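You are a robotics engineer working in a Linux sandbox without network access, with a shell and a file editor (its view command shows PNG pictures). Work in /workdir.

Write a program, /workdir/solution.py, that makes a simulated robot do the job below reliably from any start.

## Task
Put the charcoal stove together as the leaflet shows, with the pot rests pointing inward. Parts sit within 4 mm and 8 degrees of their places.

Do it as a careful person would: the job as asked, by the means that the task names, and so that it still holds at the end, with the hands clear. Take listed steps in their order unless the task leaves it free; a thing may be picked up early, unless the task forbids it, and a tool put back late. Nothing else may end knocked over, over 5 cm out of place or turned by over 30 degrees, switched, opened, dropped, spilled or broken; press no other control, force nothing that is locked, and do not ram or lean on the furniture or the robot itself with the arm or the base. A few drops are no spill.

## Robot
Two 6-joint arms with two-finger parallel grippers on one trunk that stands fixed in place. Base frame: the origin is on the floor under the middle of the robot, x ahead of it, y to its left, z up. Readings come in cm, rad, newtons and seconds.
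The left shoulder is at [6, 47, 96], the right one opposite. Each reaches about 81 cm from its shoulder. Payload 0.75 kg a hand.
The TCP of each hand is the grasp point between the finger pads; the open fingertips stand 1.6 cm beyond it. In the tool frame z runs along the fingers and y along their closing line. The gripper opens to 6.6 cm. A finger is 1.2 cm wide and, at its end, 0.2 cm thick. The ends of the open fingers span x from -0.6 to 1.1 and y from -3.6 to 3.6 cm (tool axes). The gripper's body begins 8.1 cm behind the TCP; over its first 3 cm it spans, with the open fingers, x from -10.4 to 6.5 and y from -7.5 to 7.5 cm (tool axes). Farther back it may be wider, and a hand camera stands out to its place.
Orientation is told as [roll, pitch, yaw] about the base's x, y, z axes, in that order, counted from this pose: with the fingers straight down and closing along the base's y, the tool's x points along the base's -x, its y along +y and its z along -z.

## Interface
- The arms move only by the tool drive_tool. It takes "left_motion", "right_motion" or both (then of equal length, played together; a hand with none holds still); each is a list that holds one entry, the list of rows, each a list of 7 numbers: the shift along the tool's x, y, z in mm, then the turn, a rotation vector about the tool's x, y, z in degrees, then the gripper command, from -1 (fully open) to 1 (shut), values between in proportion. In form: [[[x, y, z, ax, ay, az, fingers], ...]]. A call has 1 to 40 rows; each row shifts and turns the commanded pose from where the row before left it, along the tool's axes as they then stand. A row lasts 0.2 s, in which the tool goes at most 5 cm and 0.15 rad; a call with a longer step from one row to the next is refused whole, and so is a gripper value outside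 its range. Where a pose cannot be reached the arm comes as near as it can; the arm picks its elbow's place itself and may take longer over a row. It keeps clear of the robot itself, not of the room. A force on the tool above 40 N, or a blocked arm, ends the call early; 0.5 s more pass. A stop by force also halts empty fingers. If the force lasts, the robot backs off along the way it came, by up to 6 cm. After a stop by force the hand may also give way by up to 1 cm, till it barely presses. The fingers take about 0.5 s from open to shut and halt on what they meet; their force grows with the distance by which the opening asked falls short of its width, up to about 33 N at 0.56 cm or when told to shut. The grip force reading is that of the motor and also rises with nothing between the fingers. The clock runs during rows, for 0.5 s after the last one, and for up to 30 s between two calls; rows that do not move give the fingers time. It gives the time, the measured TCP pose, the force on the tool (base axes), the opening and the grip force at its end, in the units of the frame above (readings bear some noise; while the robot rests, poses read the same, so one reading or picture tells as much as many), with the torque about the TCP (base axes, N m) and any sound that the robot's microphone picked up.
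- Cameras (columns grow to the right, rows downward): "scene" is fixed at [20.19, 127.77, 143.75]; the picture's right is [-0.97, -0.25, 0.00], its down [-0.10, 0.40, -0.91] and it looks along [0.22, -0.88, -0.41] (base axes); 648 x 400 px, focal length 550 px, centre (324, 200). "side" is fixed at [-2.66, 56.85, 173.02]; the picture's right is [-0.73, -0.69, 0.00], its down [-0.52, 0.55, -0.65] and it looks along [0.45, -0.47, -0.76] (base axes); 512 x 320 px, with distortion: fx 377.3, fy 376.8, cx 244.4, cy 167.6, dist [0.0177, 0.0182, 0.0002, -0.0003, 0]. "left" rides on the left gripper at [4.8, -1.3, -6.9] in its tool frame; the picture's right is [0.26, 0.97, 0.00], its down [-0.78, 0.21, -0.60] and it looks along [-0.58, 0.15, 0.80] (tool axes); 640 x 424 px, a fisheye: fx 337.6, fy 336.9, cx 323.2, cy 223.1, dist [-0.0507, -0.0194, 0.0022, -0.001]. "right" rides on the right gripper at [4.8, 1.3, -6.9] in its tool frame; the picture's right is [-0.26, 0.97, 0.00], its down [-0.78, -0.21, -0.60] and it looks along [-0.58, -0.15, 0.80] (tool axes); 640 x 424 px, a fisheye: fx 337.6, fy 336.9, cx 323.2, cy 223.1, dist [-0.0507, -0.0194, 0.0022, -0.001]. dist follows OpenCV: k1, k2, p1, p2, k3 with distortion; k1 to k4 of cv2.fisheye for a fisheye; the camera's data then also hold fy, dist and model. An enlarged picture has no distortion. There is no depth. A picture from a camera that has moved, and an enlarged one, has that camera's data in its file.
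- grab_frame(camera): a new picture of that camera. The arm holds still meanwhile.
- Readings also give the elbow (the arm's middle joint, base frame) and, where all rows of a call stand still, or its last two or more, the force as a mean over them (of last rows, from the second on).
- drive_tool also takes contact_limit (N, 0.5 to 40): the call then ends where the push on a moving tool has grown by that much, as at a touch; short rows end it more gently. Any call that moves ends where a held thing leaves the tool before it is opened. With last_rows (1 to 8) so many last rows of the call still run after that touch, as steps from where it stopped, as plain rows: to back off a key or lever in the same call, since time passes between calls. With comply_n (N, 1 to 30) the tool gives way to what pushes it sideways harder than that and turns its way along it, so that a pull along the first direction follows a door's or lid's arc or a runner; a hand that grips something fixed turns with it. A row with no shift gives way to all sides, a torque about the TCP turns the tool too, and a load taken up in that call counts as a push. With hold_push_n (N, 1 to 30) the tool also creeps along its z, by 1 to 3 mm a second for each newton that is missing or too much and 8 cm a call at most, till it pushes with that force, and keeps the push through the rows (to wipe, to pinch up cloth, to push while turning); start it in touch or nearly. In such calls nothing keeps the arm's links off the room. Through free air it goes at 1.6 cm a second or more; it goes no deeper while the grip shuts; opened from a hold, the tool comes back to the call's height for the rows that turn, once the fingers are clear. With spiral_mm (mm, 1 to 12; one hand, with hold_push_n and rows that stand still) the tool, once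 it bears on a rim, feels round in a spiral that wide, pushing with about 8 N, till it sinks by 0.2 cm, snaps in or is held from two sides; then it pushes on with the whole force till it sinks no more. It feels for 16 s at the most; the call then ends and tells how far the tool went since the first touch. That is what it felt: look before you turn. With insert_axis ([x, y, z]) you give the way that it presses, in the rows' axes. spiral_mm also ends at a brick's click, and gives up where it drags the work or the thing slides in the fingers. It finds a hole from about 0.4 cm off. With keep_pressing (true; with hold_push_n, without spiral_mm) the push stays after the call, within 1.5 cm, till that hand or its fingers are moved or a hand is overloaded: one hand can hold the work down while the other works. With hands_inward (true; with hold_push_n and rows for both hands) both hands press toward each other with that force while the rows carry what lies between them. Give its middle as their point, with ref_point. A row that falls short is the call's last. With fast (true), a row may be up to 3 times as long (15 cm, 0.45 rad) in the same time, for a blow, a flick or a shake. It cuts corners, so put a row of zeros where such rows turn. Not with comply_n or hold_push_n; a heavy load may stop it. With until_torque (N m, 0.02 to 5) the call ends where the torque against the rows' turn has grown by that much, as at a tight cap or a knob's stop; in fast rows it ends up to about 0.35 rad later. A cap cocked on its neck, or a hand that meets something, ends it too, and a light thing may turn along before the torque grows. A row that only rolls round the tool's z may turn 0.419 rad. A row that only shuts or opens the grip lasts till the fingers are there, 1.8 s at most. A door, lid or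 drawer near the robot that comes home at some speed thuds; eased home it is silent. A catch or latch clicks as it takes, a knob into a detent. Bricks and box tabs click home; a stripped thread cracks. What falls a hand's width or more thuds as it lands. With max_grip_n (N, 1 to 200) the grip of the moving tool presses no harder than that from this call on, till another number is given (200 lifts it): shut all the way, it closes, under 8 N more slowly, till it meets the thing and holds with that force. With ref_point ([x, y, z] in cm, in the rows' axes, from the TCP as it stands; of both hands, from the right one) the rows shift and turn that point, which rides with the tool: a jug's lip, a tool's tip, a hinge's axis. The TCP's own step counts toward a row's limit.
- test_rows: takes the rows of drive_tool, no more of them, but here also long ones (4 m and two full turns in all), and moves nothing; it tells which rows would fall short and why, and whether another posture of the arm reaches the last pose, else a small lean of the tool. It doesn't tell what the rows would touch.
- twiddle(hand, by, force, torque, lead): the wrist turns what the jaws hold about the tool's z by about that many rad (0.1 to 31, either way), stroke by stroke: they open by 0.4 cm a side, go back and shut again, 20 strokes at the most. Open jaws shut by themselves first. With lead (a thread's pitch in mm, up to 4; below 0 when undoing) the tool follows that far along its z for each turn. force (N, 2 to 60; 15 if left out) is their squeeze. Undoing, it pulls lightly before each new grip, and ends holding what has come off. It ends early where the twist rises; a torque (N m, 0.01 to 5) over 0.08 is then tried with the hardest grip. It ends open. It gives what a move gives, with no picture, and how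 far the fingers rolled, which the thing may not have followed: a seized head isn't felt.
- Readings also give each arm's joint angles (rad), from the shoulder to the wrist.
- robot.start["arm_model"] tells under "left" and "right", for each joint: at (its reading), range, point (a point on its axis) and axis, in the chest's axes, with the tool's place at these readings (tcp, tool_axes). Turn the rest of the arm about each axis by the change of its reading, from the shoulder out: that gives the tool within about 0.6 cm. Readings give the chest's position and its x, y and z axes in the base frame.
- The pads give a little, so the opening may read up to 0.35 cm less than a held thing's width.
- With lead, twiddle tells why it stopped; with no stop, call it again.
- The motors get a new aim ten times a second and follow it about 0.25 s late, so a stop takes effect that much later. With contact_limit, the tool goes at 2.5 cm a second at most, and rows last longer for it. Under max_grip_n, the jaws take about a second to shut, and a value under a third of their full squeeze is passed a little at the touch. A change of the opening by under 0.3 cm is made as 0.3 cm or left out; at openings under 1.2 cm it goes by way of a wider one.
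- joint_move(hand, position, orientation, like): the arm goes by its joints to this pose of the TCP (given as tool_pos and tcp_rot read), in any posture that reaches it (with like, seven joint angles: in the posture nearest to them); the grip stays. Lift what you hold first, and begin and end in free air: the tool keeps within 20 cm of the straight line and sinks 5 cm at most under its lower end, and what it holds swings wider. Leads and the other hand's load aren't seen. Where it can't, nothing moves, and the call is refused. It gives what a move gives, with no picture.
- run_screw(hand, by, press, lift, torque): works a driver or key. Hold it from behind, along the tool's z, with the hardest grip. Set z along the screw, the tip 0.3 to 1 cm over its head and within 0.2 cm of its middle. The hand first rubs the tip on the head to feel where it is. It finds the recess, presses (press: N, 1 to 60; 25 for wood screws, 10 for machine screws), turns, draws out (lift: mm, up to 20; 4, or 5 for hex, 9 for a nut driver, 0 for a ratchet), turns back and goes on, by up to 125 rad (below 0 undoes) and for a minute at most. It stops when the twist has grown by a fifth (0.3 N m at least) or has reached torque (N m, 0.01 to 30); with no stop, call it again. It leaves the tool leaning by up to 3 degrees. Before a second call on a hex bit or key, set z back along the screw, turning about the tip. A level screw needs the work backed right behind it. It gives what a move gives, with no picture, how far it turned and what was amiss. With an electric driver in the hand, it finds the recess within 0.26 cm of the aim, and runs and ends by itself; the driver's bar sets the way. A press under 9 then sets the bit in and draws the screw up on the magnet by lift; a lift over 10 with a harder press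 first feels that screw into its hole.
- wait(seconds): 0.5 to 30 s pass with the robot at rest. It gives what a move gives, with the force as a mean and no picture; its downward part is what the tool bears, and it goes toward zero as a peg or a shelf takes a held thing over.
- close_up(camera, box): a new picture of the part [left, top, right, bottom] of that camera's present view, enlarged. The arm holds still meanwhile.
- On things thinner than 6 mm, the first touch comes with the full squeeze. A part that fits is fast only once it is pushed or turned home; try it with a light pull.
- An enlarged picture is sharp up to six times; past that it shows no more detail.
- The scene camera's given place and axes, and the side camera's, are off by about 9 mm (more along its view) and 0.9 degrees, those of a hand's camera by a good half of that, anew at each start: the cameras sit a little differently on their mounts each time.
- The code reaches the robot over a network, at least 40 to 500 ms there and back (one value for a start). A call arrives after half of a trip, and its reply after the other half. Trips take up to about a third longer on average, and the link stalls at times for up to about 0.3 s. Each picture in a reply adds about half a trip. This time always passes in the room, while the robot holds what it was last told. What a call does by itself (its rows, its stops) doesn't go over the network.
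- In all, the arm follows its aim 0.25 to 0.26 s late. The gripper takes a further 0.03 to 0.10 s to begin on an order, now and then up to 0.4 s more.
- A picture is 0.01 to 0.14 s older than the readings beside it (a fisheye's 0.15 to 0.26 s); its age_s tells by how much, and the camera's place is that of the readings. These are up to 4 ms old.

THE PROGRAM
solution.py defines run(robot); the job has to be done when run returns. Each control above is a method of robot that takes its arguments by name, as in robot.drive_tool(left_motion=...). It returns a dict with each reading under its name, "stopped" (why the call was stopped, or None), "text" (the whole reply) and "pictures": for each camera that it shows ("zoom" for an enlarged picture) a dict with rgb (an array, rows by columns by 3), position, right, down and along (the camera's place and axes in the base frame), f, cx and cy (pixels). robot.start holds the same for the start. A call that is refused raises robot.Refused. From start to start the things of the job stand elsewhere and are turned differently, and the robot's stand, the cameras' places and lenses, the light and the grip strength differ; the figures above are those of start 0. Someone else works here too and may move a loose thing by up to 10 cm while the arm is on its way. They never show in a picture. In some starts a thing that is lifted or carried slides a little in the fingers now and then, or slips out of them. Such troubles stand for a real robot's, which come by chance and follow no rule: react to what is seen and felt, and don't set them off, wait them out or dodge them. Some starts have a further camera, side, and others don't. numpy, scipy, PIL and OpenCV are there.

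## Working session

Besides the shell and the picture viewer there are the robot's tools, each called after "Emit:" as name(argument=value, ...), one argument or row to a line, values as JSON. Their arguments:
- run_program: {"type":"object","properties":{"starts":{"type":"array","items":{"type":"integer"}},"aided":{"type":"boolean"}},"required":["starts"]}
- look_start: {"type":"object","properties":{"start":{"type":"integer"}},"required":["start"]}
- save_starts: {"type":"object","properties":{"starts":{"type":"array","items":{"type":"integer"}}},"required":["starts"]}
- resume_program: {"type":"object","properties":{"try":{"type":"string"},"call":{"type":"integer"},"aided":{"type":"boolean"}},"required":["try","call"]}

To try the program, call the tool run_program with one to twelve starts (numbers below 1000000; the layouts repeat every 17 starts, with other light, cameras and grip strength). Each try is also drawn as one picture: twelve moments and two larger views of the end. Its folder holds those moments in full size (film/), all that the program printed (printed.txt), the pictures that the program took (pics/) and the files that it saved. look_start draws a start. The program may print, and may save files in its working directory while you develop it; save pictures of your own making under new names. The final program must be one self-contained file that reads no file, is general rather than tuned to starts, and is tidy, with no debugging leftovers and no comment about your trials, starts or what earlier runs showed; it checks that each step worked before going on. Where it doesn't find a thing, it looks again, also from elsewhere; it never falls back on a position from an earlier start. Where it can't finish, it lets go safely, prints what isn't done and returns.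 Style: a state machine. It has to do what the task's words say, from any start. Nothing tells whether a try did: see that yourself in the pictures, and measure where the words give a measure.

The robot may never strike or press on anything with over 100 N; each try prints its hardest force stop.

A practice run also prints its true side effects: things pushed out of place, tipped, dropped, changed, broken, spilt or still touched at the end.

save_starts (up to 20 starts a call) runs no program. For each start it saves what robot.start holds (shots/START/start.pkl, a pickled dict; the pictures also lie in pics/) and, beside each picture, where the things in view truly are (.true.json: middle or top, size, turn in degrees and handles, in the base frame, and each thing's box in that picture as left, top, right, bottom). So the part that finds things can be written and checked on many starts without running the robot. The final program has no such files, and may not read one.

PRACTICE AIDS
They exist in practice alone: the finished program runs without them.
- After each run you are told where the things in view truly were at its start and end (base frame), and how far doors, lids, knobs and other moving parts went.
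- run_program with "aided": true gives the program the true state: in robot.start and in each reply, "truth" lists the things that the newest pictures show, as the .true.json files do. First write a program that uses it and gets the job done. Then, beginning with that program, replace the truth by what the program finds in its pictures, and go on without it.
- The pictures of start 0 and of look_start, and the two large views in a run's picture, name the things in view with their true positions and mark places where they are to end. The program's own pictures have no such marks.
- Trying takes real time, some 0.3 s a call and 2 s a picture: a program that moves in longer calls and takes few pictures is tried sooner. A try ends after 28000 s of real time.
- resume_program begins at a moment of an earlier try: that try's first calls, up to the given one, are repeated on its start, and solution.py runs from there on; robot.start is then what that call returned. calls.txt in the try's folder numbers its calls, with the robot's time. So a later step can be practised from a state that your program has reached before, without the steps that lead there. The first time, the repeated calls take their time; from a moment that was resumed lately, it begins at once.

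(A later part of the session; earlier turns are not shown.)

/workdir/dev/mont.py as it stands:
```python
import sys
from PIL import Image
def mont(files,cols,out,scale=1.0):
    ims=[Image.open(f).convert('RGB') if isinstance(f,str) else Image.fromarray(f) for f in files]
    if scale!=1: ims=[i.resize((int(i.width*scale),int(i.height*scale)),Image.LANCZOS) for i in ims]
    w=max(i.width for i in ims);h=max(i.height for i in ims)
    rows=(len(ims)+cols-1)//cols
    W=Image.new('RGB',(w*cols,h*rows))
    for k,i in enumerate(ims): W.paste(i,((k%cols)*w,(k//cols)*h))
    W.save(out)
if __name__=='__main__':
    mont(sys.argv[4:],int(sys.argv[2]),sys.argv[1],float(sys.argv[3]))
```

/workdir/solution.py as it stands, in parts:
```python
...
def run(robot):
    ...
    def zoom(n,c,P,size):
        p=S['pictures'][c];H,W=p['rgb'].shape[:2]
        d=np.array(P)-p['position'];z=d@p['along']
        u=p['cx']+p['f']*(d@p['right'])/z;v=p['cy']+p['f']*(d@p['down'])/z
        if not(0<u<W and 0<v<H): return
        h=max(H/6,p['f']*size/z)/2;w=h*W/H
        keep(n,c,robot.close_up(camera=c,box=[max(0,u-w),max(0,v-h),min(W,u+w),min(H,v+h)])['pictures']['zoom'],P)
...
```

Emit:
run_program(
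  starts=[3,6,7,9,15],
  aided=true,
)

```text
start 3: the program ran to its end; ended at 64 s after 43 calls; force stops 0; side effects: none; picture: runs/007_start3/film.png
truly, at the start (base frame, cm): ash pan middle [38.6, -24.8, 75.2], turned -88.0 degrees; air shutter middle [37.0, -40.0, 78.9], turned -90.0 degrees; cast grate middle [31.4, 0.7, 75.2], turned -154.0 degrees; clay lining middle [61.6, 21.3, 77.8], turned -65.0 degrees; clay lining middle [46.4, 32.2, 77.8], turned -176.0 degrees; clay lining middle [32.3, 27.2, 77.8], turned -33.0 degrees; pot rest middle [53.4, -29.0, 78.5], turned 0.0 degrees; pot rest middle [53.4, -35.0, 78.5], turned 0.0 degrees; pot rest middle [53.4, -41.0, 78.5], turned 0.0 degrees; stove body middle [53.5, -5.0, 81.3], turned -90.0 degrees
truly, at the end (base frame, cm): ash pan middle [38.6, -24.8, 75.2], turned -88.0 degrees; air shutter middle [37.0, -40.0, 78.9], turned -90.0 degrees; cast grate middle [31.4, 0.7, 75.2], turned -154.0 degrees; clay lining middle [61.6, 21.3, 77.8], turned -65.0 degrees; clay lining middle [46.4, 32.2, 77.8], turned -176.0 degrees; clay lining middle [32.3, 27.2, 77.8], turned -33.0 degrees; pot rest middle [53.4, -29.0, 78.5], turned 0.0 degrees; pot rest middle [53.4, -35.0, 78.5], turned 0.0 degrees; pot rest middle [53.4, -41.0, 78.5], turned 0.0 degrees; stove body middle [53.5, -5.0, 81.3], turned -90.0 degrees; stove leaflet middle [78.7, -37.1, 87.3], turned -90.0 degrees
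 17.8 [ 31.9  -13.47  95.98] err [-0.1  -0.47 -0.02] dq [-3. -8. 11. -4.  5.  2.] [-1.5, -3.1, -0.9] 6.59 []
 23.1 [32.22 -5.31 85.19] err [ 0.22 -0.31  0.19] dq [-5. -8.  9. -5. -3. -8.] [-1.0, -3.1, 1.8] 6.59 []
 28.3 [ 37.1  -11.99  83.62] err [ 0.1   0.01 -0.38] dq [-1. 14. -9.  3.  5. -9.] [1.9, 3.3, -2.2] 6.59 []
 33.6 [39.77 -6.97 92.09] err [-0.23  0.03  0.09] dq [ 7. -4.  6. -5. -2. -4.] [-4.4, -4.8, -0.5] 6.59 []
 38.2 [44.67 -8.07 94.1 ] err [-0.33 -0.07  0.1 ] dq [  6. -11.  20.  -3.  -5.   4.] [-4.1, -6.1, -0.7] 6.59 []
 44.4 [ 50.73 -12.87  93.47] err [-0.27  0.13 -0.53] dq [  5.  18. -14.  -2.  18.   0.] [-2.6, -2.7, -1.0] 6.59 []
 49.3 [55.92 -4.07 94.95] err [-0.08 -0.07 -0.05] dq [  1.  15. -31.  -6.  32.   1.] [-5.3, -4.9, -0.8] 6.59 []
 52.4 [ 50.3   -7.91 100.13] err [ 0.3   0.09 -0.87] dq [ -1.  29. -25.  -2.  16.  -3.] [5.7, 4.8, 1.2] 6.59 []
 56.5 [ 53.59 -20.07  96.04] err [-0.41 -0.07  0.04] dq [  1. -11.  17.   1.  -1.   1.] [-5.9, -2.4, -0.8] 6.59 []
 61.6 [ 42.19 -23.03  89.7 ] err [ 0.19 -0.03 -0.3 ] dq [ -3.  14. -11.   0.   7.  -3.] [3.8, 1.1, -0.6] 6.59 []

start 6: the program ran to its end; ended at 67 s after 43 calls; force stops 0; side effects: none; picture: runs/007_start6/film.png
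truly, at the start (base frame, cm): ash pan middle [37.6, -17.0, 75.2], turned -73.0 degrees; air shutter middle [37.0, -30.0, 78.9], turned -90.0 degrees; cast grate middle [31.2, 3.9, 75.2], turned 137.0 degrees; clay lining middle [56.3, 30.9, 77.8], turned -86.0 degrees; clay lining middle [57.3, 47.9, 77.8], turned 34.0 degrees; clay lining middle [35.1, 38.8, 77.8], turned -167.0 degrees; pot rest middle [53.4, -19.0, 78.5], turned 0.0 degrees; pot rest middle [53.4, -25.0, 78.5], turned 0.0 degrees; pot rest middle [53.4, -31.0, 78.5], turned 0.0 degrees; stove body middle [53.5, 5.0, 81.3], turned -90.0 degrees
truly, at the end (base frame, cm): ash pan middle [37.6, -17.0, 75.2], turned -73.0 degrees; air shutter middle [37.0, -30.0, 78.9], turned -90.0 degrees; cast grate middle [31.2, 3.9, 75.2], turned 137.0 degrees; clay lining middle [56.3, 30.9, 77.8], turned -86.0 degrees; clay lining middle [57.3, 47.9, 77.8], turned 34.0 degrees; clay lining middle [35.1, 38.8, 77.8], turned -167.0 degrees; pot rest middle [53.4, -19.0, 78.5], turned 0.0 degrees; pot rest middle [53.4, -25.0, 78.5], turned 0.0 degrees; pot rest middle [53.4, -31.0, 78.5], turned 0.0 degrees; stove body middle [53.5, 5.0, 81.3], turned -90.0 degrees
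 18.8 [32.08 13.38 95.92] err [ 0.08  0.38 -0.08] dq [-7. -6. 11.  3. -4.  2.] [-1.6, 2.6, -0.9] 6.59 []
 24.3 [32.31  5.36 85.07] err [0.31 0.36 0.07] dq [-9. -4.  6. -3. -1. -7.] [-0.7, 3.8, 0.5] 6.59 []
 29.6 [37.09 11.97 83.54] err [ 0.09 -0.03 -0.46] dq [ -1.  18. -11.   5.   9.   2.] [2.1, -3.1, -1.7] 6.59 []
 35.1 [39.76  6.93 92.1 ] err [-0.24 -0.07  0.1 ] dq [ 7. -3.  2. -3.  2. -6.] [-4.1, 5.0, -0.8] 6.59 []
 39.9 [44.74  7.95 94.15] err [-0.26 -0.05  0.15] dq [ 4. -4.  4.  2.  3.  2.] [-5.9, 5.2, -1.2] 6.59 []
 46.4 [50.84 12.98 92.91] err [-0.16 -0.02 -1.09] dq [-1. 22. -3.  5.  6.  5.] [3.5, -3.2, -0.7] 6.59 []
 51.4 [56.06  4.46 94.9 ] err [ 0.06  0.46 -0.1 ] dq [-8.  4. -6.  5. 18. -6.] [-5.7, 5.5, -1.6] 6.59 []
 54.6 [50.43  8.27 99.96] err [ 0.43  0.27 -1.04] dq [-10.  21.  -2.   5.  -2.  -7.] [4.4, -3.6, 0.3] 6.59 []
 59.2 [53.76 19.95 95.81] err [-0.24 -0.05 -0.19] dq [-0.  1.  7. 10.  2. -2.] [-6.4, 2.6, -0.6] 6.59 []
 64.5 [42.02 23.21 89.52] err [ 0.02  0.21 -0.48] dq [-10.  12.  -1.  16.   3. -12.] [4.2, -2.0, -1.0] 6.59 []

start 7: the program ran to its end; ended at 10 s after 4 calls; force stops 0; side effects: none; picture: runs/007_start7/film.png
truly, at the start (base frame, cm): ash pan middle [33.5, -21.0, 75.2], turned -79.0 degrees; air shutter middle [37.0, -35.0, 78.9], turned -90.0 degrees; cast grate middle [32.8, 7.2, 75.2], turned -97.0 degrees; clay lining middle [52.4, 21.3, 77.8], turned -103.0 degrees; clay lining middle [49.9, 46.1, 77.8], turned 138.0 degrees; clay lining middle [31.0, 26.1, 77.8], turned -4.0 degrees; pot rest middle [53.4, -24.0, 78.5], turned 0.0 degrees; pot rest middle [53.4, -30.0, 78.5], turned 0.0 degrees; pot rest middle [53.4, -36.0, 78.5], turned 0.0 degrees; stove body middle [53.5, 0.0, 81.3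], turned -90.0 degrees
truly, at the end (base frame, cm): ash pan middle [33.5, -21.0, 75.2], turned -79.0 degrees; air shutter middle [37.0, -35.0, 78.9], turned -90.0 degrees; cast grate middle [32.8, 7.2, 75.2], turned -97.0 degrees; clay lining middle [52.4, 21.3, 77.8], turned -103.0 degrees; clay lining middle [49.9, 46.1, 77.8], turned 138.0 degrees; clay lining middle [31.0, 26.1, 77.8], turned -4.0 degrees; pot rest middle [53.4, -24.0, 78.5], turned 0.0 degrees; pot rest middle [53.4, -30.0, 78.5], turned 0.0 degrees; pot rest middle [53.4, -36.0, 78.5], turned 0.0 degrees

start 9: the program ran to its end; ended at 11 s after 4 calls; force stops 0; side effects: none; picture: runs/007_start9/film.png
truly, at the start (base frame, cm): ash pan middle [32.2, -14.2, 75.2], turned 178.0 degrees; air shutter middle [37.0, -35.0, 78.9], turned -90.0 degrees; cast grate middle [33.7, 22.1, 75.2], turned -81.0 degrees; clay lining middle [59.7, 24.5, 77.8], turned 103.0 degrees; clay lining middle [62.4, 38.6, 77.8], turned -96.0 degrees; clay lining middle [36.4, 46.2, 77.8], turned 158.0 degrees; pot rest middle [53.4, -24.0, 78.5], turned 0.0 degrees; pot rest middle [53.4, -30.0, 78.5], turned 0.0 degrees; pot rest middle [53.4, -36.0, 78.5], turned 0.0 degrees; stove body middle [53.5, 0.0, 81.3], turned -90.0 degrees
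truly, at the end (base frame, cm): ash pan middle [32.2, -14.2, 75.2], turned 178.0 degrees; air shutter middle [37.0, -35.0, 78.9], turned -90.0 degrees; cast grate middle [33.7, 22.1, 75.2], turned -81.0 degrees; clay lining middle [59.7, 24.5, 77.8], turned 103.0 degrees; clay lining middle [62.4, 38.6, 77.8], turned -96.0 degrees; clay lining middle [36.4, 46.2, 77.8], turned 158.0 degrees; pot rest middle [53.4, -24.0, 78.5], turned 0.0 degrees; pot rest middle [53.4, -30.0, 78.5], turned 0.0 degrees; pot rest middle [53.4, -36.0, 78.5], turned 0.0 degrees

start 15: the program ran to its end; ended at 11 s after 4 calls; force stops 0; side effects: none; picture: runs/007_start15/film.png
truly, at the start (base frame, cm): ash pan middle [40.0, -32.2, 75.2], turned -173.0 degrees; air shutter middle [47.0, -40.0, 78.9], turned -90.0 degrees; cast grate middle [40.7, -8.1, 75.2], turned -69.0 degrees; clay lining middle [63.2, 17.9, 77.8], turned -68.0 degrees; clay lining middle [59.1, 35.7, 77.8], turned -143.0 degrees; clay lining middle [42.6, 20.5, 77.8], turned 19.0 degrees; pot rest middle [63.4, -29.0, 78.5], turned 0.0 degrees; pot rest middle [63.4, -35.0, 78.5], turned 0.0 degrees; pot rest middle [63.4, -41.0, 78.5], turned 0.0 degrees; stove body middle [63.5, -5.0, 81.3], turned -90.0 degrees
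truly, at the end (base frame, cm): ash pan middle [40.0, -32.2, 75.2], turned -173.0 degrees; air shutter middle [47.0, -40.0, 78.9], turned -90.0 degrees; cast grate middle [40.7, -8.1, 75.2], turned -69.0 degrees; clay lining middle [63.2, 17.9, 77.8], turned -68.0 degrees; clay lining middle [59.1, 35.7, 77.8], turned -143.0 degrees; clay lining middle [42.6, 20.5, 77.8], turned 19.0 degrees; pot rest middle [63.4, -29.0, 78.5], turned 0.0 degrees; pot rest middle [63.4, -35.0, 78.5], turned 0.0 degrees; pot rest middle [63.4, -41.0, 78.5], turned 0.0 degrees
```

```bash
cd /workdir; python3 dev/mont.py pics/a.png 3 1 runs/007_start{6,7,15,3,9}/body*scene.png runs/007_start15/body*side.png; ls runs/007_start3; python3 dev/mont.py pics/b.png 4 .75 runs/007_start3/v{1z0,1z1,3z0,3z1,5z0,5z1,7z0,9z1}*.png
```

```text
body_scene.png
body_side.png
calls.txt
data.pkl
film
film.png
pics
printed.txt
solution.py
v0_right.png
v0z0_right.png
v0z1_right.png
v1_right.png
v1z0_right.png
v1z1_right.png
v2_right.png
v2z0_right.png
v2z1_right.png
v3_right.png
v3z0_right.png
v3z1_right.png
v4_right.png
v4z0_right.png
v4z1_right.png
v4z2_right.png
v5_right.png
v5z0_right.png
v5z1_right.png
v6_right.png
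v7_right.png
v7z0_right.png
v8_right.png
v8z0_right.png
v8z1_right.png
v9_right.png
v9z0_right.png
v9z1_right.png
```

View /workdir/pics/a.png

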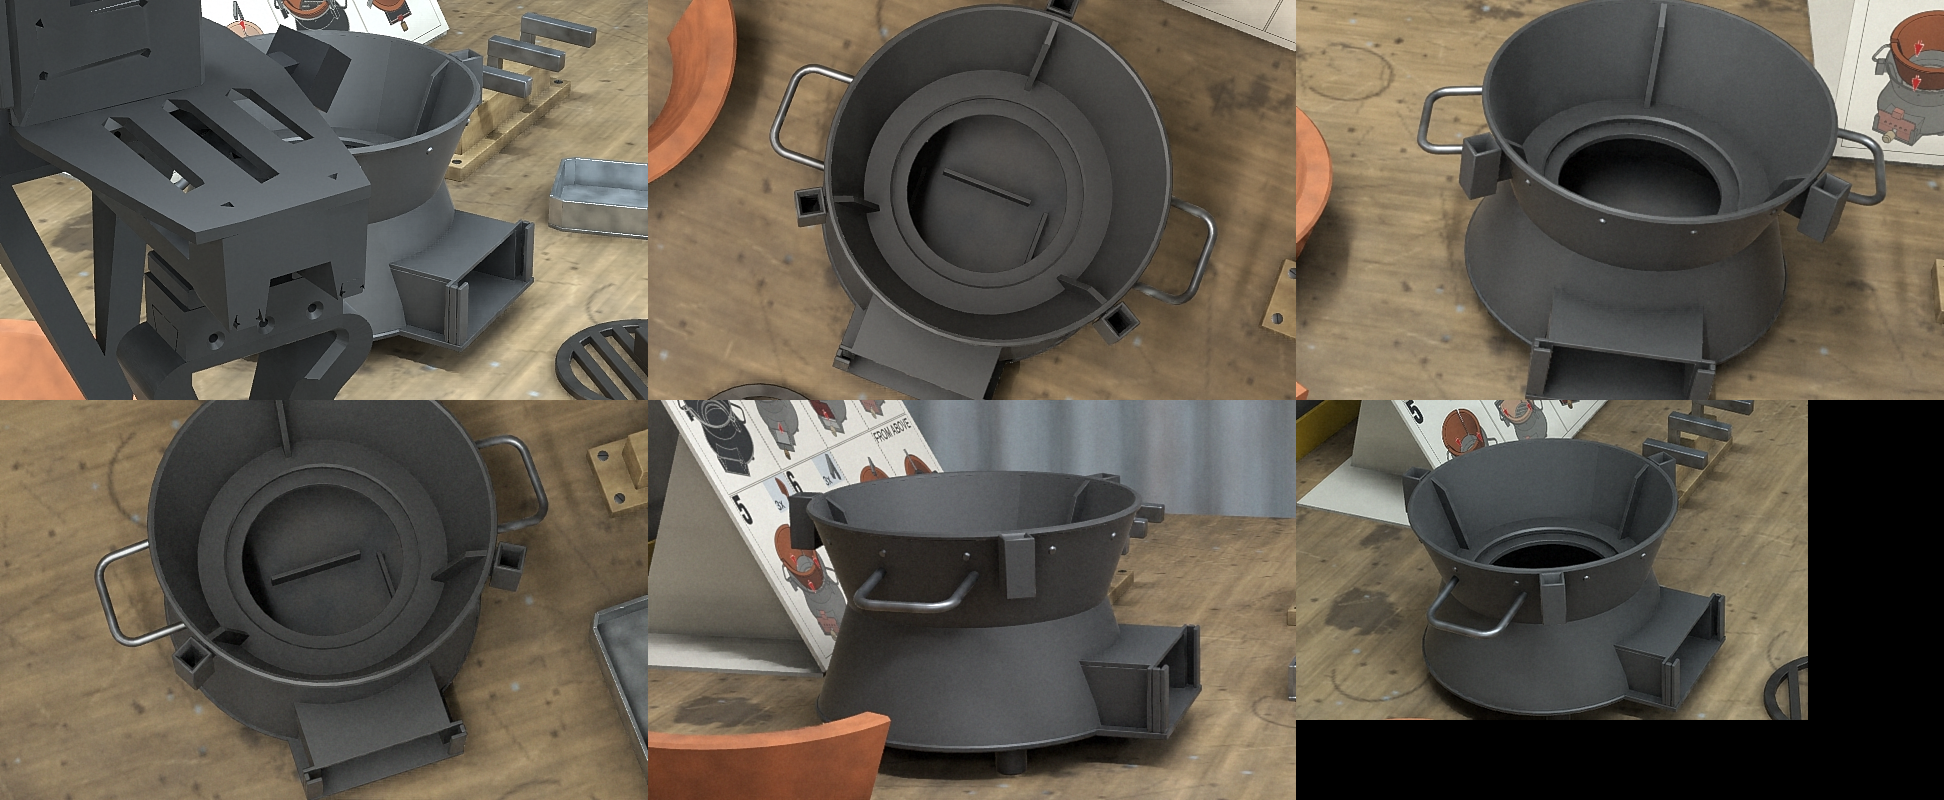

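View /workdir/pics/b.png

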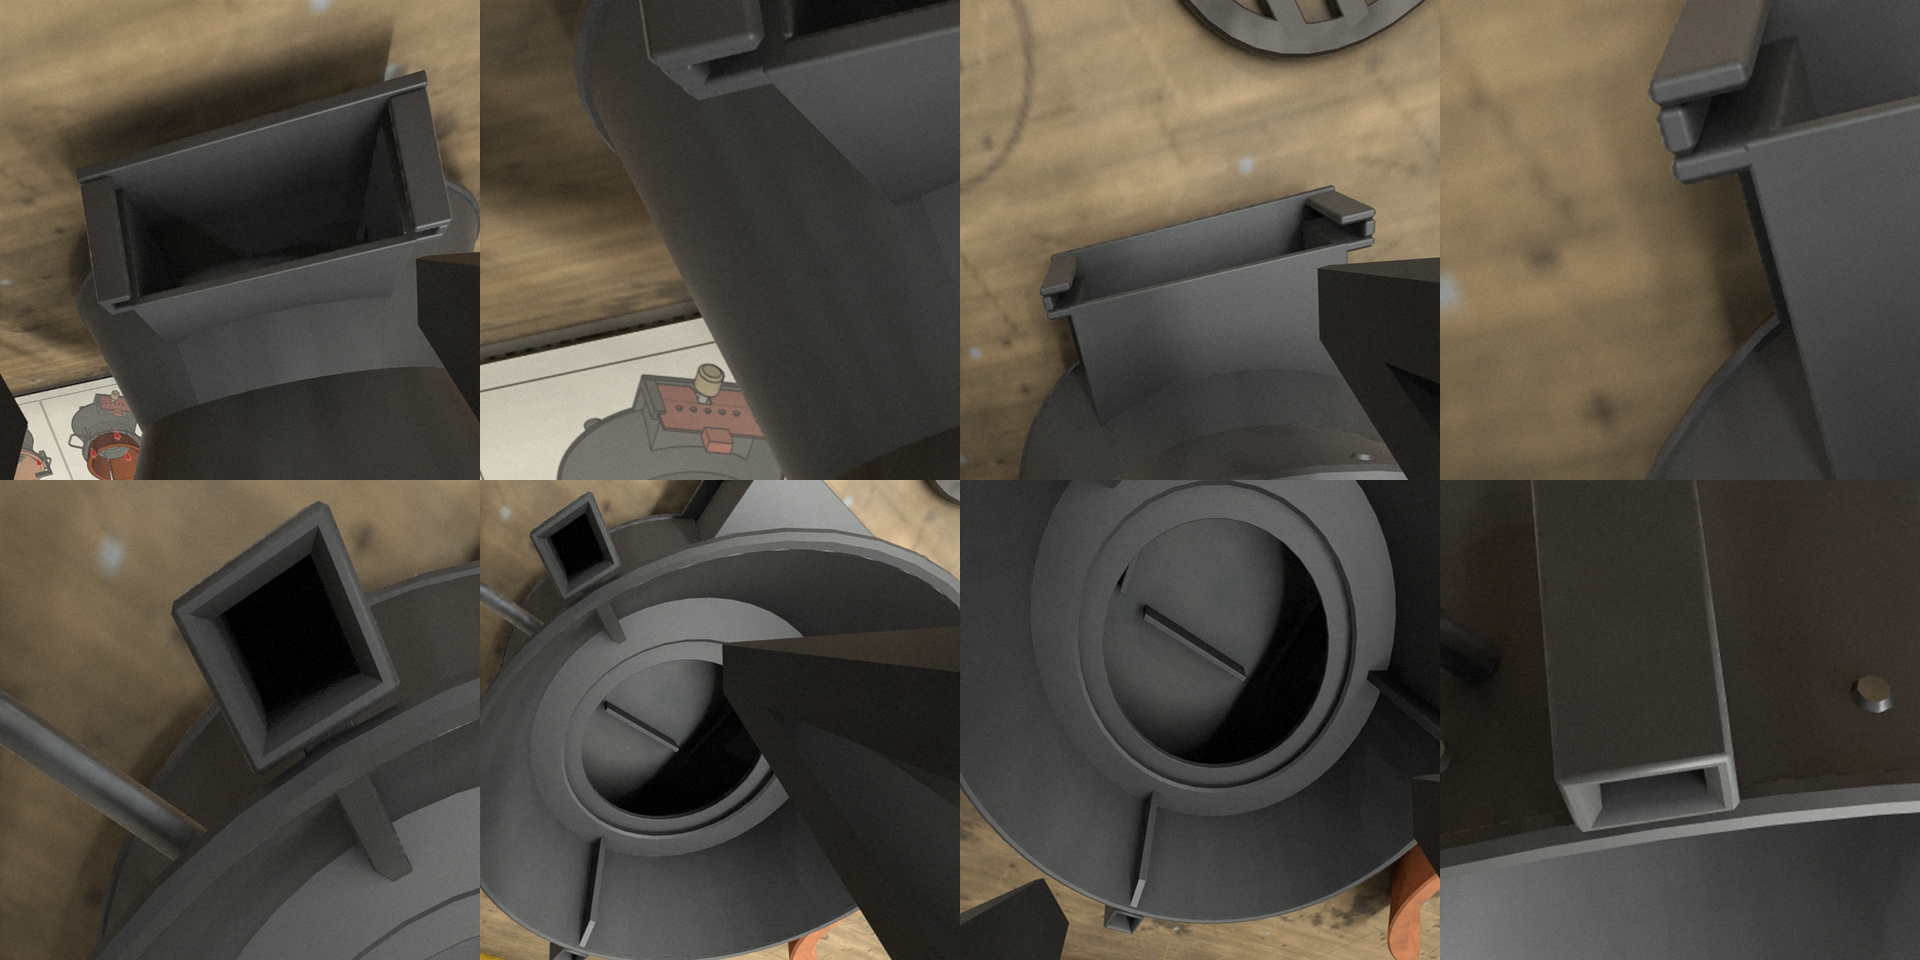

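```bash
cd /workdir; mkdir -p src; cat > src/10_geom.py <<'E'
import itertools

import cv2
import numpy as np
from scipy import ndimage
from scipy.spatial.transform import Rotation

inv, norm, rad = np.linalg.inv, np.linalg.norm, np.radians


# ---------------------------------------------------------------- poses

def pose(R=None, p=None):
    T = np.eye(4)
    if R is not None:
        T[:3, :3] = R
    if p is not None:
        T[:3, 3] = p
    return T


def shift(x=0.0, y=0.0, z=0.0):
    return pose(p=(x, y, z))


def turn(axis, degrees):
    i, j = {"x": (1, 2), "y": (2, 0), "z": (0, 1)}[axis]
    c, s = np.cos(rad(degrees)), np.sin(rad(degrees))
    T = np.eye(4)
    T[i, i], T[i, j], T[j, i], T[j, j] = c, -s, s, c
    return T


def to_pose(step):
    """The pose of a step: a shift and a rotation vector."""
    return pose(Rotation.from_rotvec(step[3:]).as_matrix(), step[:3])


def to_step(T):
    return np.r_[T[:3, 3], Rotation.from_matrix(T[:3, :3]).as_rotvec()]


def adjoint(T):
    """Carries a small step in the frame T over to the frame that T is given in."""
    A = np.zeros((6, 6))
    A[:3, :3] = A[3:, 3:] = T[:3, :3]
    A[:3, 3:] = np.cross(T[:3, 3], T[:3, :3].T).T
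    return A


def apply(T, points):
    return np.asarray(points, float) @ T[:3, :3].T + T[:3, 3]


def unit(v):
    return v / np.maximum(norm(v, axis=-1, keepdims=True), 1e-12)


def dot(a, b):
    return np.einsum("...i,...i->...", a, b)


def angle_between(A, B):
    return np.degrees(np.arccos(np.clip((np.sum(A[:3, :3] * B[:3, :3]) - 1) / 2, -1, 1)))


def yaw_of(T):
    return np.degrees(np.arctan2(T[1, 0] - T[0, 1], T[0, 0] + T[1, 1]))


def tilt_of(T):
    return np.degrees(np.arccos(np.clip(T[2, 2], -1, 1)))


def blend(A, B, t):
    R = A[:3, :3] @ Rotation.from_rotvec(t * to_step(inv(A) @ B)[3:]).as_matrix()
    return pose(R, (1 - t) * A[:3, 3] + t * B[:3, 3])


# ---------------------------------------------------------------- shapes

class Shape:
    """A rigid body: triangles that hide things, and edges to look for in pictures.

    An edge holds its two ends and the normals of its two faces. A sharp edge
    shows from all sides, a smooth one only as an outline.
    """

    def __init__(self, triangles, edges, sharp, rounding):
        self.triangles, self.edges, self.sharp, self.rounding = triangles, edges, sharp, rounding

    def at(self, T):
        edges = self.edges @ T[:3, :3].T
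        edges[:, :2] += T[:3, 3]
        return Shape(apply(T, self.triangles), edges, self.sharp, self.rounding)

    def without_edges(self, where=lambda middle: np.ones(len(middle), bool)):
        keep = ~where(self.edges[:, :2].mean(1))
        return Shape(self.triangles, self.edges[keep], self.sharp[keep], self.rounding[keep])


def union(*shapes):
    return Shape(*(np.concatenate([getattr(s, field) for s in shapes])
                   for field in ("triangles", "edges", "sharp", "rounding")))


def loft(rings, closed=False, rounding=0.0):
    """The solid whose cross-sections are these polygons."""
    rings = np.asarray(rings, float)
    n, m = rings.shape[:2]
    corners = rings.reshape(-1, 3)
    faces = [[i * m + j, i * m + (j + 1) % m, (i + 1) % n * m + (j + 1) % m, (i + 1) % n * m + j]
             for i in range(n if closed else n - 1) for j in range(m)]
    if not closed:
        faces += [list(range(m))[::-1], list(range((n - 1) * m, n * m))]
    triangles = corners[[(f[0], f[k], f[k + 1]) for f in faces for k in range(1, len(f) - 1)]]
    outward = int(np.sign(np.linalg.det(triangles).sum()))
    spots = corners[[[f[k * len(f) // 4] for k in range(4)] for f in faces]]
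    normals = outward * unit(np.cross(spots[:, 2] - spots[:, 0], spots[:, 3] - spots[:, 1]))
    sides = {}
    for face, normal in zip(faces, normals):
        for ends in zip(face, face[1:] + face[:1]):
            sides.setdefault(tuple(sorted(ends)), []).append(normal)
    edges = np.array([[corners[a], corners[b], *pair] for (a, b), pair in sides.items()])
    sharp = dot(edges[:, 2], edges[:, 3]) < 0.85
    return Shape(triangles[:, ::outward], edges, sharp, rounding * sharp)


def prism(outline, z, rounding=0.0):
    return loft([[(x, y, level) for x, y in outline] for level in z], rounding=rounding)


def box(x, y, z, rounding=0.0):
    """Each extent is a pair of limits or one half width."""
    x, y, z = ((-e, e) if np.isscalar(e) else e for e in (x, y, z))
    return prism([(x[0], y[0]), (x[1], y[0]), (x[1], y[1]), (x[0], y[1])], z, rounding)


def lathe(profile, sweep=360, steps=48):
    """A closed (radius, z) profile swept about z, evenly to both sides of x."""
    whole = sweep == 360
    angles = rad(np.linspace(-sweep / 2, sweep / 2, steps + 1))[:steps + (not whole)]
    return loft([[(r * np.cos(a), r * np.sin(a), z) for r, z in profile] for a in angles], closed=whole)


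def spindle(profile, steps=20):
    """A solid turned about z, from its (radius, z) outline."""
    angles = np.arange(steps) * 2 * np.pi / steps
    return loft([[(r * np.cos(a), r * np.sin(a), z) for a in angles] for r, z in profile])


def bent_rod(path, radius):
    """A round rod along a plane path."""
    path = np.asarray(path, float)
    legs = unit(np.diff(path, axis=0))
    along = unit(np.r_[legs[:1], legs] + np.r_[legs, legs[-1:]])
    up = unit(np.cross(legs[0], legs[1]))
    angles = np.arange(12) * np.pi / 6
    return loft([[p + radius * (np.cos(a) * up + np.sin(a) * np.cross(up, d)) for a in angles]
                 for p, d in zip(path, along)])


def hidden(points, triangles, margin=0.12):
    """Which points lie behind any of the triangles, as seen from the origin."""
    if not len(points) or not len(triangles):
        return np.zeros(len(points), bool)
    triangles = triangles[np.linalg.det(triangles) < -1e-7]
    weights = inv(triangles).transpose(2, 1, 0).astype(np.float32)
    points = (points - margin * unit(points)).astype(np.float32)
    found = []
    for chunk in np.array_split(points, len(points) // 256 + 1):
        a, b, c = chunk @ weights
        found.append(((np.minimum(np.minimum(a, b), c) >= 0) & (a + b + c > 1)).any(1))
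    return np.concatenate(found)
E
cat > dev/mfit.py <<'E'
"""offline: fit parametric shapes to many views"""
import sys,pickle,glob,json
exec(open('/workdir/src/10_geom.py').read())
sys.path.insert(0,'/workdir/dev')
from mont import mont
np.set_printoptions(precision=2,suppress=True,linewidth=200)
class V:
    def __init__(s,p):
        s.p=p;s.rgb=p['rgb'];s.f=np.array([p['f'],p.get('fy',p['f'])]);s.c=np.array([p['cx'],p['cy']])-.5
        s.k=p['dist'] if p.get('model')=='fisheye' else None
        s.T=pose(Rotation.from_matrix(np.c_[p['right'],p['down'],p['along']]).as_matrix(),p['position'])
        s.img=cv2.GaussianBlur(np.log(s.rgb.astype(np.float32)+20),(0,0),.7)
        s.H,s.W=s.rgb.shape[:2];s.occ=np.zeros((0,3,3))
    def project(s,P):
        if s.k is None: return P[...,:2]/np.maximum(P[...,2:],1e-3)*s.f+s.c
        r=np.maximum(norm(P[...,:2],axis=-1,keepdims=True),1e-9);t=np.arctan2(r,P[...,2:]);t=np.minimum(t,1.3);k=s.k
        return P[...,:2]/r*t*(1+k[0]*t**2+k[1]*t**4+k[2]*t**6+k[3]*t**8)*s.f+s.c
def pts(sh,idx,t,eye):
    a,b,n1,n2=sh.edges[idx].transpose(1,0,2);r=sh.rounding[idx][:,None]
    p=a+(b-a)*t[:,None];d=unit(b-a);v=eye-p
    sil=(dot(n1,v)>0)!=(dot(n2,v)>0)
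    m=unit(np.cross(d,v));m*=np.where(dot(m,n1+n2)<0,-1,1)[:,None]
    return p-r*(n1+n2)/np.maximum(1+dot(n1,n2),.3)[:,None]+r*np.where(sil[:,None],m,unit(n1+n2)),d,sil,p
def sample(sh,v,T,step=5):
    eye=inv(T)[:3,3];a,b,n1,n2=sh.edges.transpose(1,0,2)
    f1,f2=dot(n1,eye-a)>0,dot(n2,eye-a)>0
    e=np.where((f1!=f2)|(sh.sharp&f1&f2))[0]
    L=norm(v.project(apply(T,a[e]))-v.project(apply(T,b[e])),axis=1)
    n=np.clip(np.round(L/step+.2),0,200).astype(int);idx=np.repeat(e,n);t=np.concatenate([(np.arange(k)+.5)/max(k,1) for k in n])
    p,d,sil,p0=pts(sh,idx,t,eye);P=apply(T,p0);uv=v.project(P)
    ok=(P[:,2]>1)&(uv>3).all(1)&(uv<[v.W-4,v.H-4]).all(1)
    if v.k is not None: ok&=norm(uv-v.c,axis=1)<315
    idx,t,P=idx[ok],t[ok],P[ok]
    ok=~hidden(P,np.r_[apply(T,sh.triangles),v.occ],.08)
    return idx[ok],t[ok]
def measure(sh,v,T,idx,t,L):
    p,d,sil,_=pts(sh,idx,t,inv(T)[:3,3]);uv=v.project(apply(T,p));tg=unit(v.project(apply(T,p+.01*d))-uv);n=tg[:,::-1]*[1,-1]
    s=np.arange(-L-1,L+1.01,.5)
    pr=0
    for o in(-2,-1,0,1,2):
        g=(uv[:,None]+n[:,None]*s[None,:,None]+tg[:,None]*o).astype(np.float32)
        pr=pr+cv2.remap(v.img,g[...,0],g[...,1],cv2.INTER_CUBIC,borderMode=cv2.BORDER_REPLICATE)/5
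    G=norm(pr[:,2:]-pr[:,:-2],axis=2);s=s[1:-1]
    l,c,r=G[:,:-2],G[:,1:-1],G[:,2:]
    pk=(c>l)&(c>=r)&(c>.02)
    off=s[1:-1]+.5*np.clip(.5*(l-r)/np.minimum(l-2*c+r,-1e-9),-.5,.5)
    w=np.where(pk,c*c/(c*c+.05**2),0)
    k=np.argsort(-w,1)[:,:5]
    return p,uv,n,np.take_along_axis(off,k,1),np.take_along_axis(w,k,1),sil
def jac(v,T,p,uv,n):
    return np.stack([dot(v.project(apply(T@to_pose(e*1e-4),p))-uv,n)/1e-4 for e in np.eye(6)],1)
def em(r,off,w,sg):
    q=w*np.exp(-.5*((off-r[:,None])/sg)**2);W=q.sum(1)
    return (q*off).sum(1)/np.maximum(W,1e-9),W/(W+.25)
def refine(sh,v,T,Ls=(20,10,5,3),sd=(2,2,2,.1,.1,.1),search=0):
    Pi=np.diag(1/np.array(sd)**2);T0=T
    if search:
        idx,t=sample(sh,v,T,8);p,d,sil,_=pts(sh,idx,t,inv(T)[:3,3]);uv=v.project(apply(T,p));tg=unit(v.project(apply(T,p+.01*d))-uv)
        im=cv2.GaussianBlur(v.img,(0,0),1);gx,gy=cv2.Sobel(im,-1,1,0)/8,cv2.Sobel(im,-1,0,1)/8
        b=np.round(np.arctan2(tg[:,1],tg[:,0])/np.pi*8).astype(int)%8;acc=np.zeros((2*search+1,)*2)
        for k in range(8):
            c,s=np.cos(k*np.pi/8),np.sin(k*np.pi/8)
            E=np.clip(norm(-s*gx+c*gy,axis=2)-1.5*norm(c*gx+s*gy,axis=2),0,.12);E=np.pad(cv2.GaussianBlur(cv2.dilate(E,np.ones((5,5))),(0,0),2),search+2)
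            for u,w in np.round(uv[b==k]).astype(int).clip(0,[v.W,v.H]): acc+=E[w+2:w+2*search+3,u+2:u+2*search+3]
        dy,dx=np.array(np.unravel_index(acc.argmax(),acc.shape))-search
        z=apply(T,p)[:,2].mean();T=T0=shift(dx*z/v.f[0],dy*z/v.f[0])@T
    for L in Ls:
        idx,t=sample(sh,v,T)
        if len(idx)<10: return T,0
        p,uv,n,off,w,sil=measure(sh,v,T,idx,t,L);J=jac(v,T,p,uv,n);x=np.zeros(6);x0=to_step(inv(T)@T0)
        for sg in np.geomspace(L/2,max(L/5,.8),8):
            y,W=em(J@x,off,w,sg);W=W/sg**2/5
            x=np.linalg.solve(J.T@(J*W[:,None])+Pi,J.T@(W*y)+Pi@x0)
        T=T@to_pose(x)
    return T,(w*np.exp(-.5*((off-(J@x)[:,None])/1.2)**2)).max(1).mean()
def draw(sh,v,T,im=None,sc=1,col=(0,255,0)):
    if im is None: im=cv2.resize((255*(v.rgb/255)**.65).astype(np.uint8),None,fx=sc,fy=sc,interpolation=cv2.INTER_CUBIC)
    idx,t=sample(sh,v,T,4/sc)
    for u,w in np.round((v.project(apply(T,pts(sh,idx,t,inv(T)[:3,3])[0]))+.5)*sc-.5).astype(int):
        if 0<=w<im.shape[0] and 0<=u<im.shape[1]: im[w,u]=col
    return im
def bundle(make,par,views,Ts,fixed=(),Ls=(8,6,4,3,3),sds=None,psd=.3,T0s=None):
    keys=[k for k in par if k not in fixed];p0=dict(par);T0s=T0s or list(Ts)
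    for L in Ls:
        sh=make(**par);shs=[make(**{**par,k:par[k]+1e-3}) for k in keys];D=[]
        for i,(v,T) in enumerate(zip(views,Ts)):
            f=getattr(v,'wrap',lambda s:s);s0=f(sh)
            idx,t=sample(s0,v,T);p,uv,n,off,w,sil=measure(s0,v,T,idx,t,L);eye=inv(T)[:3,3]
            K=np.stack([dot(v.project(apply(T,pts(f(s),idx,t,eye)[0]))-uv,n)/1e-3 for s in shs],1).clip(-3000,3000)
            D.append((np.c_[K,jac(v,T,p,uv,n)],off,w))
        m=len(keys);x=np.zeros(m+6*len(views))
        for sg in np.geomspace(L/2,max(L/4,.7),6):
            H=np.zeros((len(x),)*2);g=np.zeros(len(x));H[:m,:m]=np.eye(m)/psd**2;g[:m]=[(p0[k]-par[k])/psd**2 for k in keys];sc=[]
            for i,(J,off,w) in enumerate(D):
                ii=np.r_[:m,m+6*i:m+6*i+6];y,W=em(J@x[ii],off,w,sg);sc.append(W.mean());W=W/sg**2/5
                H[np.ix_(ii,ii)]+=J.T@(J*W[:,None]);g[ii]+=J.T@(W*y)
                Pi=1/np.array(sds[i] if sds else(2,2,2,.1,.1,.1))**2;H[ii[m:],ii[m:]]+=Pi;g[ii[m:]]+=Pi*to_step(inv(Ts[i])@T0s[i])
            x=np.linalg.solve(H,g)
        for k,dx in zip(keys,x): par[k]+=dx
        Ts=[T@to_pose(x[m+6*i:m+6*i+6]) for i,T in enumerate(Ts)]
    print(np.array(sc));sd=np.sqrt(np.diag(inv(H)))
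    print(', '.join(f'{k}={par[k]:.3f}'+('?' if s>.03 else '') for k,s in zip(keys,sd)))
    return par,Ts
E
cat > dev/f_body.py <<'E'
from mfit import *
def body(Ro=10.45,Ri=10.2,zr=14.6,Rw=8.2,zw=8.0,Rl=7.9,zl=8.3,Rs=5.95,zs=7.9,Rh=5.1,zh=7.6,Rb=10.2,zb=2.1,zb0=1.8,Rk=10.1,my=4.5,mz=6.1,mx=-12.3,fx=-13.1,ry=5.05,rz=6.1,sx0=-12.8,sy=4.8,ly=4.2,bx=-12.05,s0=10.5,s1=12.1,sw=.9,sz=14.4,sz0=11.2,st=.08,si=.22,sd=.3,rt=.15,rb=7.1,rr=9.3,rz1=13.8,rz2=14.3,hx=2.8,hz=11.7,hy=13.7,hz0=12.6,hr=.3,hc=.7,fr=8.2,rz3=6.1):
    shell=lathe([(Rb,zb0),(Rb,zb),(Rk,zb),(Rw,zw),(Ro,zr),(Ri,zr),(Rl,zl),(Rs,zl),(Rs,zs),(Rh,zs),(Rh,zb0)])
    shell=shell.without_edges(lambda m:((np.hypot(m[:,0],m[:,1])<5.5)&(m[:,2]<7))|((m[:,0]<0)&(abs(m[:,1])<5)&(m[:,2]<7)))
    P=[shell,box((mx,-8),my,(mz-.25,mz),.04),box((fx,-8),ry,(zb0,zb),.04)]
    for s in(1,-1):
        P+=[box((mx,-8),(s*(my-.25),s*my),(zb,mz-.25)).without_edges(),box((fx,sx0),(s*ly,s*ry),(zb,rz),.06),box((sx0,mx),(s*sy,s*ry),(zb,rz3),.06),box((mx,bx),(s*my,s*ry),(zb,mz),.06)]
        k=(hz0-hz)/(hy-9.3)*hc
        P+=[bent_rod([(-hx,s*9.3,hz0),(-hx,s*(hy-hc),hz+k),(-hx+.3*hc,s*(hy-.3*hc),hz+.3*k),(-hx+hc,s*hy,hz),(hx-hc,s*hy,hz),(hx-.3*hc,s*(hy-.3*hc),hz+.3*k),(hx,s*(hy-hc),hz+k),(hx,s*9.3,hz0)],hr)]
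        P[-1].sharp[:]=False
    rect=lambda i,z:[(s0+i,-sw+i,z),(s1-i,-sw+i,z),(s1-i,sw-i,z),(s0+i,sw-i,z)]
    so=loft([rect(0,sz0),rect(0,sz),rect(st,sz),rect(si,sz-sd)])
    rib=loft([[(rb,y,zl),(rr,y,rz1),(Ri-.05,y,rz2),(Rl+.05,y,zl)] for y in(-rt,rt)])
    foot=spindle([(.7,0),(.7,zb0)],12).at(shift(fr))
    for a in(0,120,240): P+=[x.at(turn('z',a)) for x in(so,rib,foot)]
    return union(*P)
import inspect
def defaults(f): return {k:p.default for k,p in inspect.signature(f).parameters.items()}
if __name__=='__main__':
    par=defaults(body);sh=body()
    views=[];Ts=[]
    for s in(3,6,7,9,15):
        out,c0=pickle.load(open(f'/workdir/runs/007_start{s}/data.pkl','rb'))
        for n,c,z,P,_,_ in out:
            if n=='body' and (s,c)!=(6,'scene'):
                v=V(z);T=inv(v.T)@shift(c0[0]+.5,c0[1],74)
                T,sc=refine(sh,v,T,Ls=(8,5),sd=(1,1,1,.01,.01,.01),search=90);print(s,c,sc)
                if sc>.3: views.append(v);Ts.append(T)
    par,Ts=bundle(body,par,views,Ts,fixed=('zr',),sds=[(.7,.7,.7,.01,.01,.01)]*len(views),Ls=(10,8,6,6,4,3,3))
    pickle.dump((par,[v.p for v in views],Ts),open('/workdir/dev/body1.pkl','wb'))
    mont([draw(body(**par),v,T,sc=1.5) for v,T in zip(views,Ts)][:8],2,'/workdir/pics/a.png')
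E
cd dev; time python3 f_body.py
```

```text
3 scene 0.6623008170755521
3 side 0.6670455652972953
6 side 0.526857713753047
7 scene 0.717553502284153
7 side 0.6520661039289125
9 scene 0.6510547917909565
9 side 0.6680311725569155
15 scene 0.6071088876347792
15 side 0.6773725345045869
[0.74 0.7  0.56 0.76 0.69 0.67 0.72 0.7  0.7 ]
Ro=10.248, Ri=10.310, Rw=8.040, zw=8.613, Rl=7.759, zl=8.604, Rs=5.990, zs=8.061, Rh=5.011, zh=7.600?, Rb=10.345, zb=2.076, zb0=2.066, Rk=10.325, my=4.424, mz=6.040, mx=-12.262, fx=-13.103, ry=5.209, rz=6.053?, sx0=-12.803, sy=4.914, ly=4.185, bx=-12.245, s0=10.442, s1=12.103, sw=0.840, sz=14.577, sz0=11.263, st=0.005, si=0.145?, sd=-0.041?, rt=0.191, rb=6.875, rr=8.682, rz1=13.628?, rz2=14.722, hx=2.805, hz=11.419, hy=13.488, hz0=12.434?, hr=-0.004, hc=0.309?, fr=8.092?, rz3=6.013?
real	0m12.021s
user	0m17.247s
sys	0m0.397s
```

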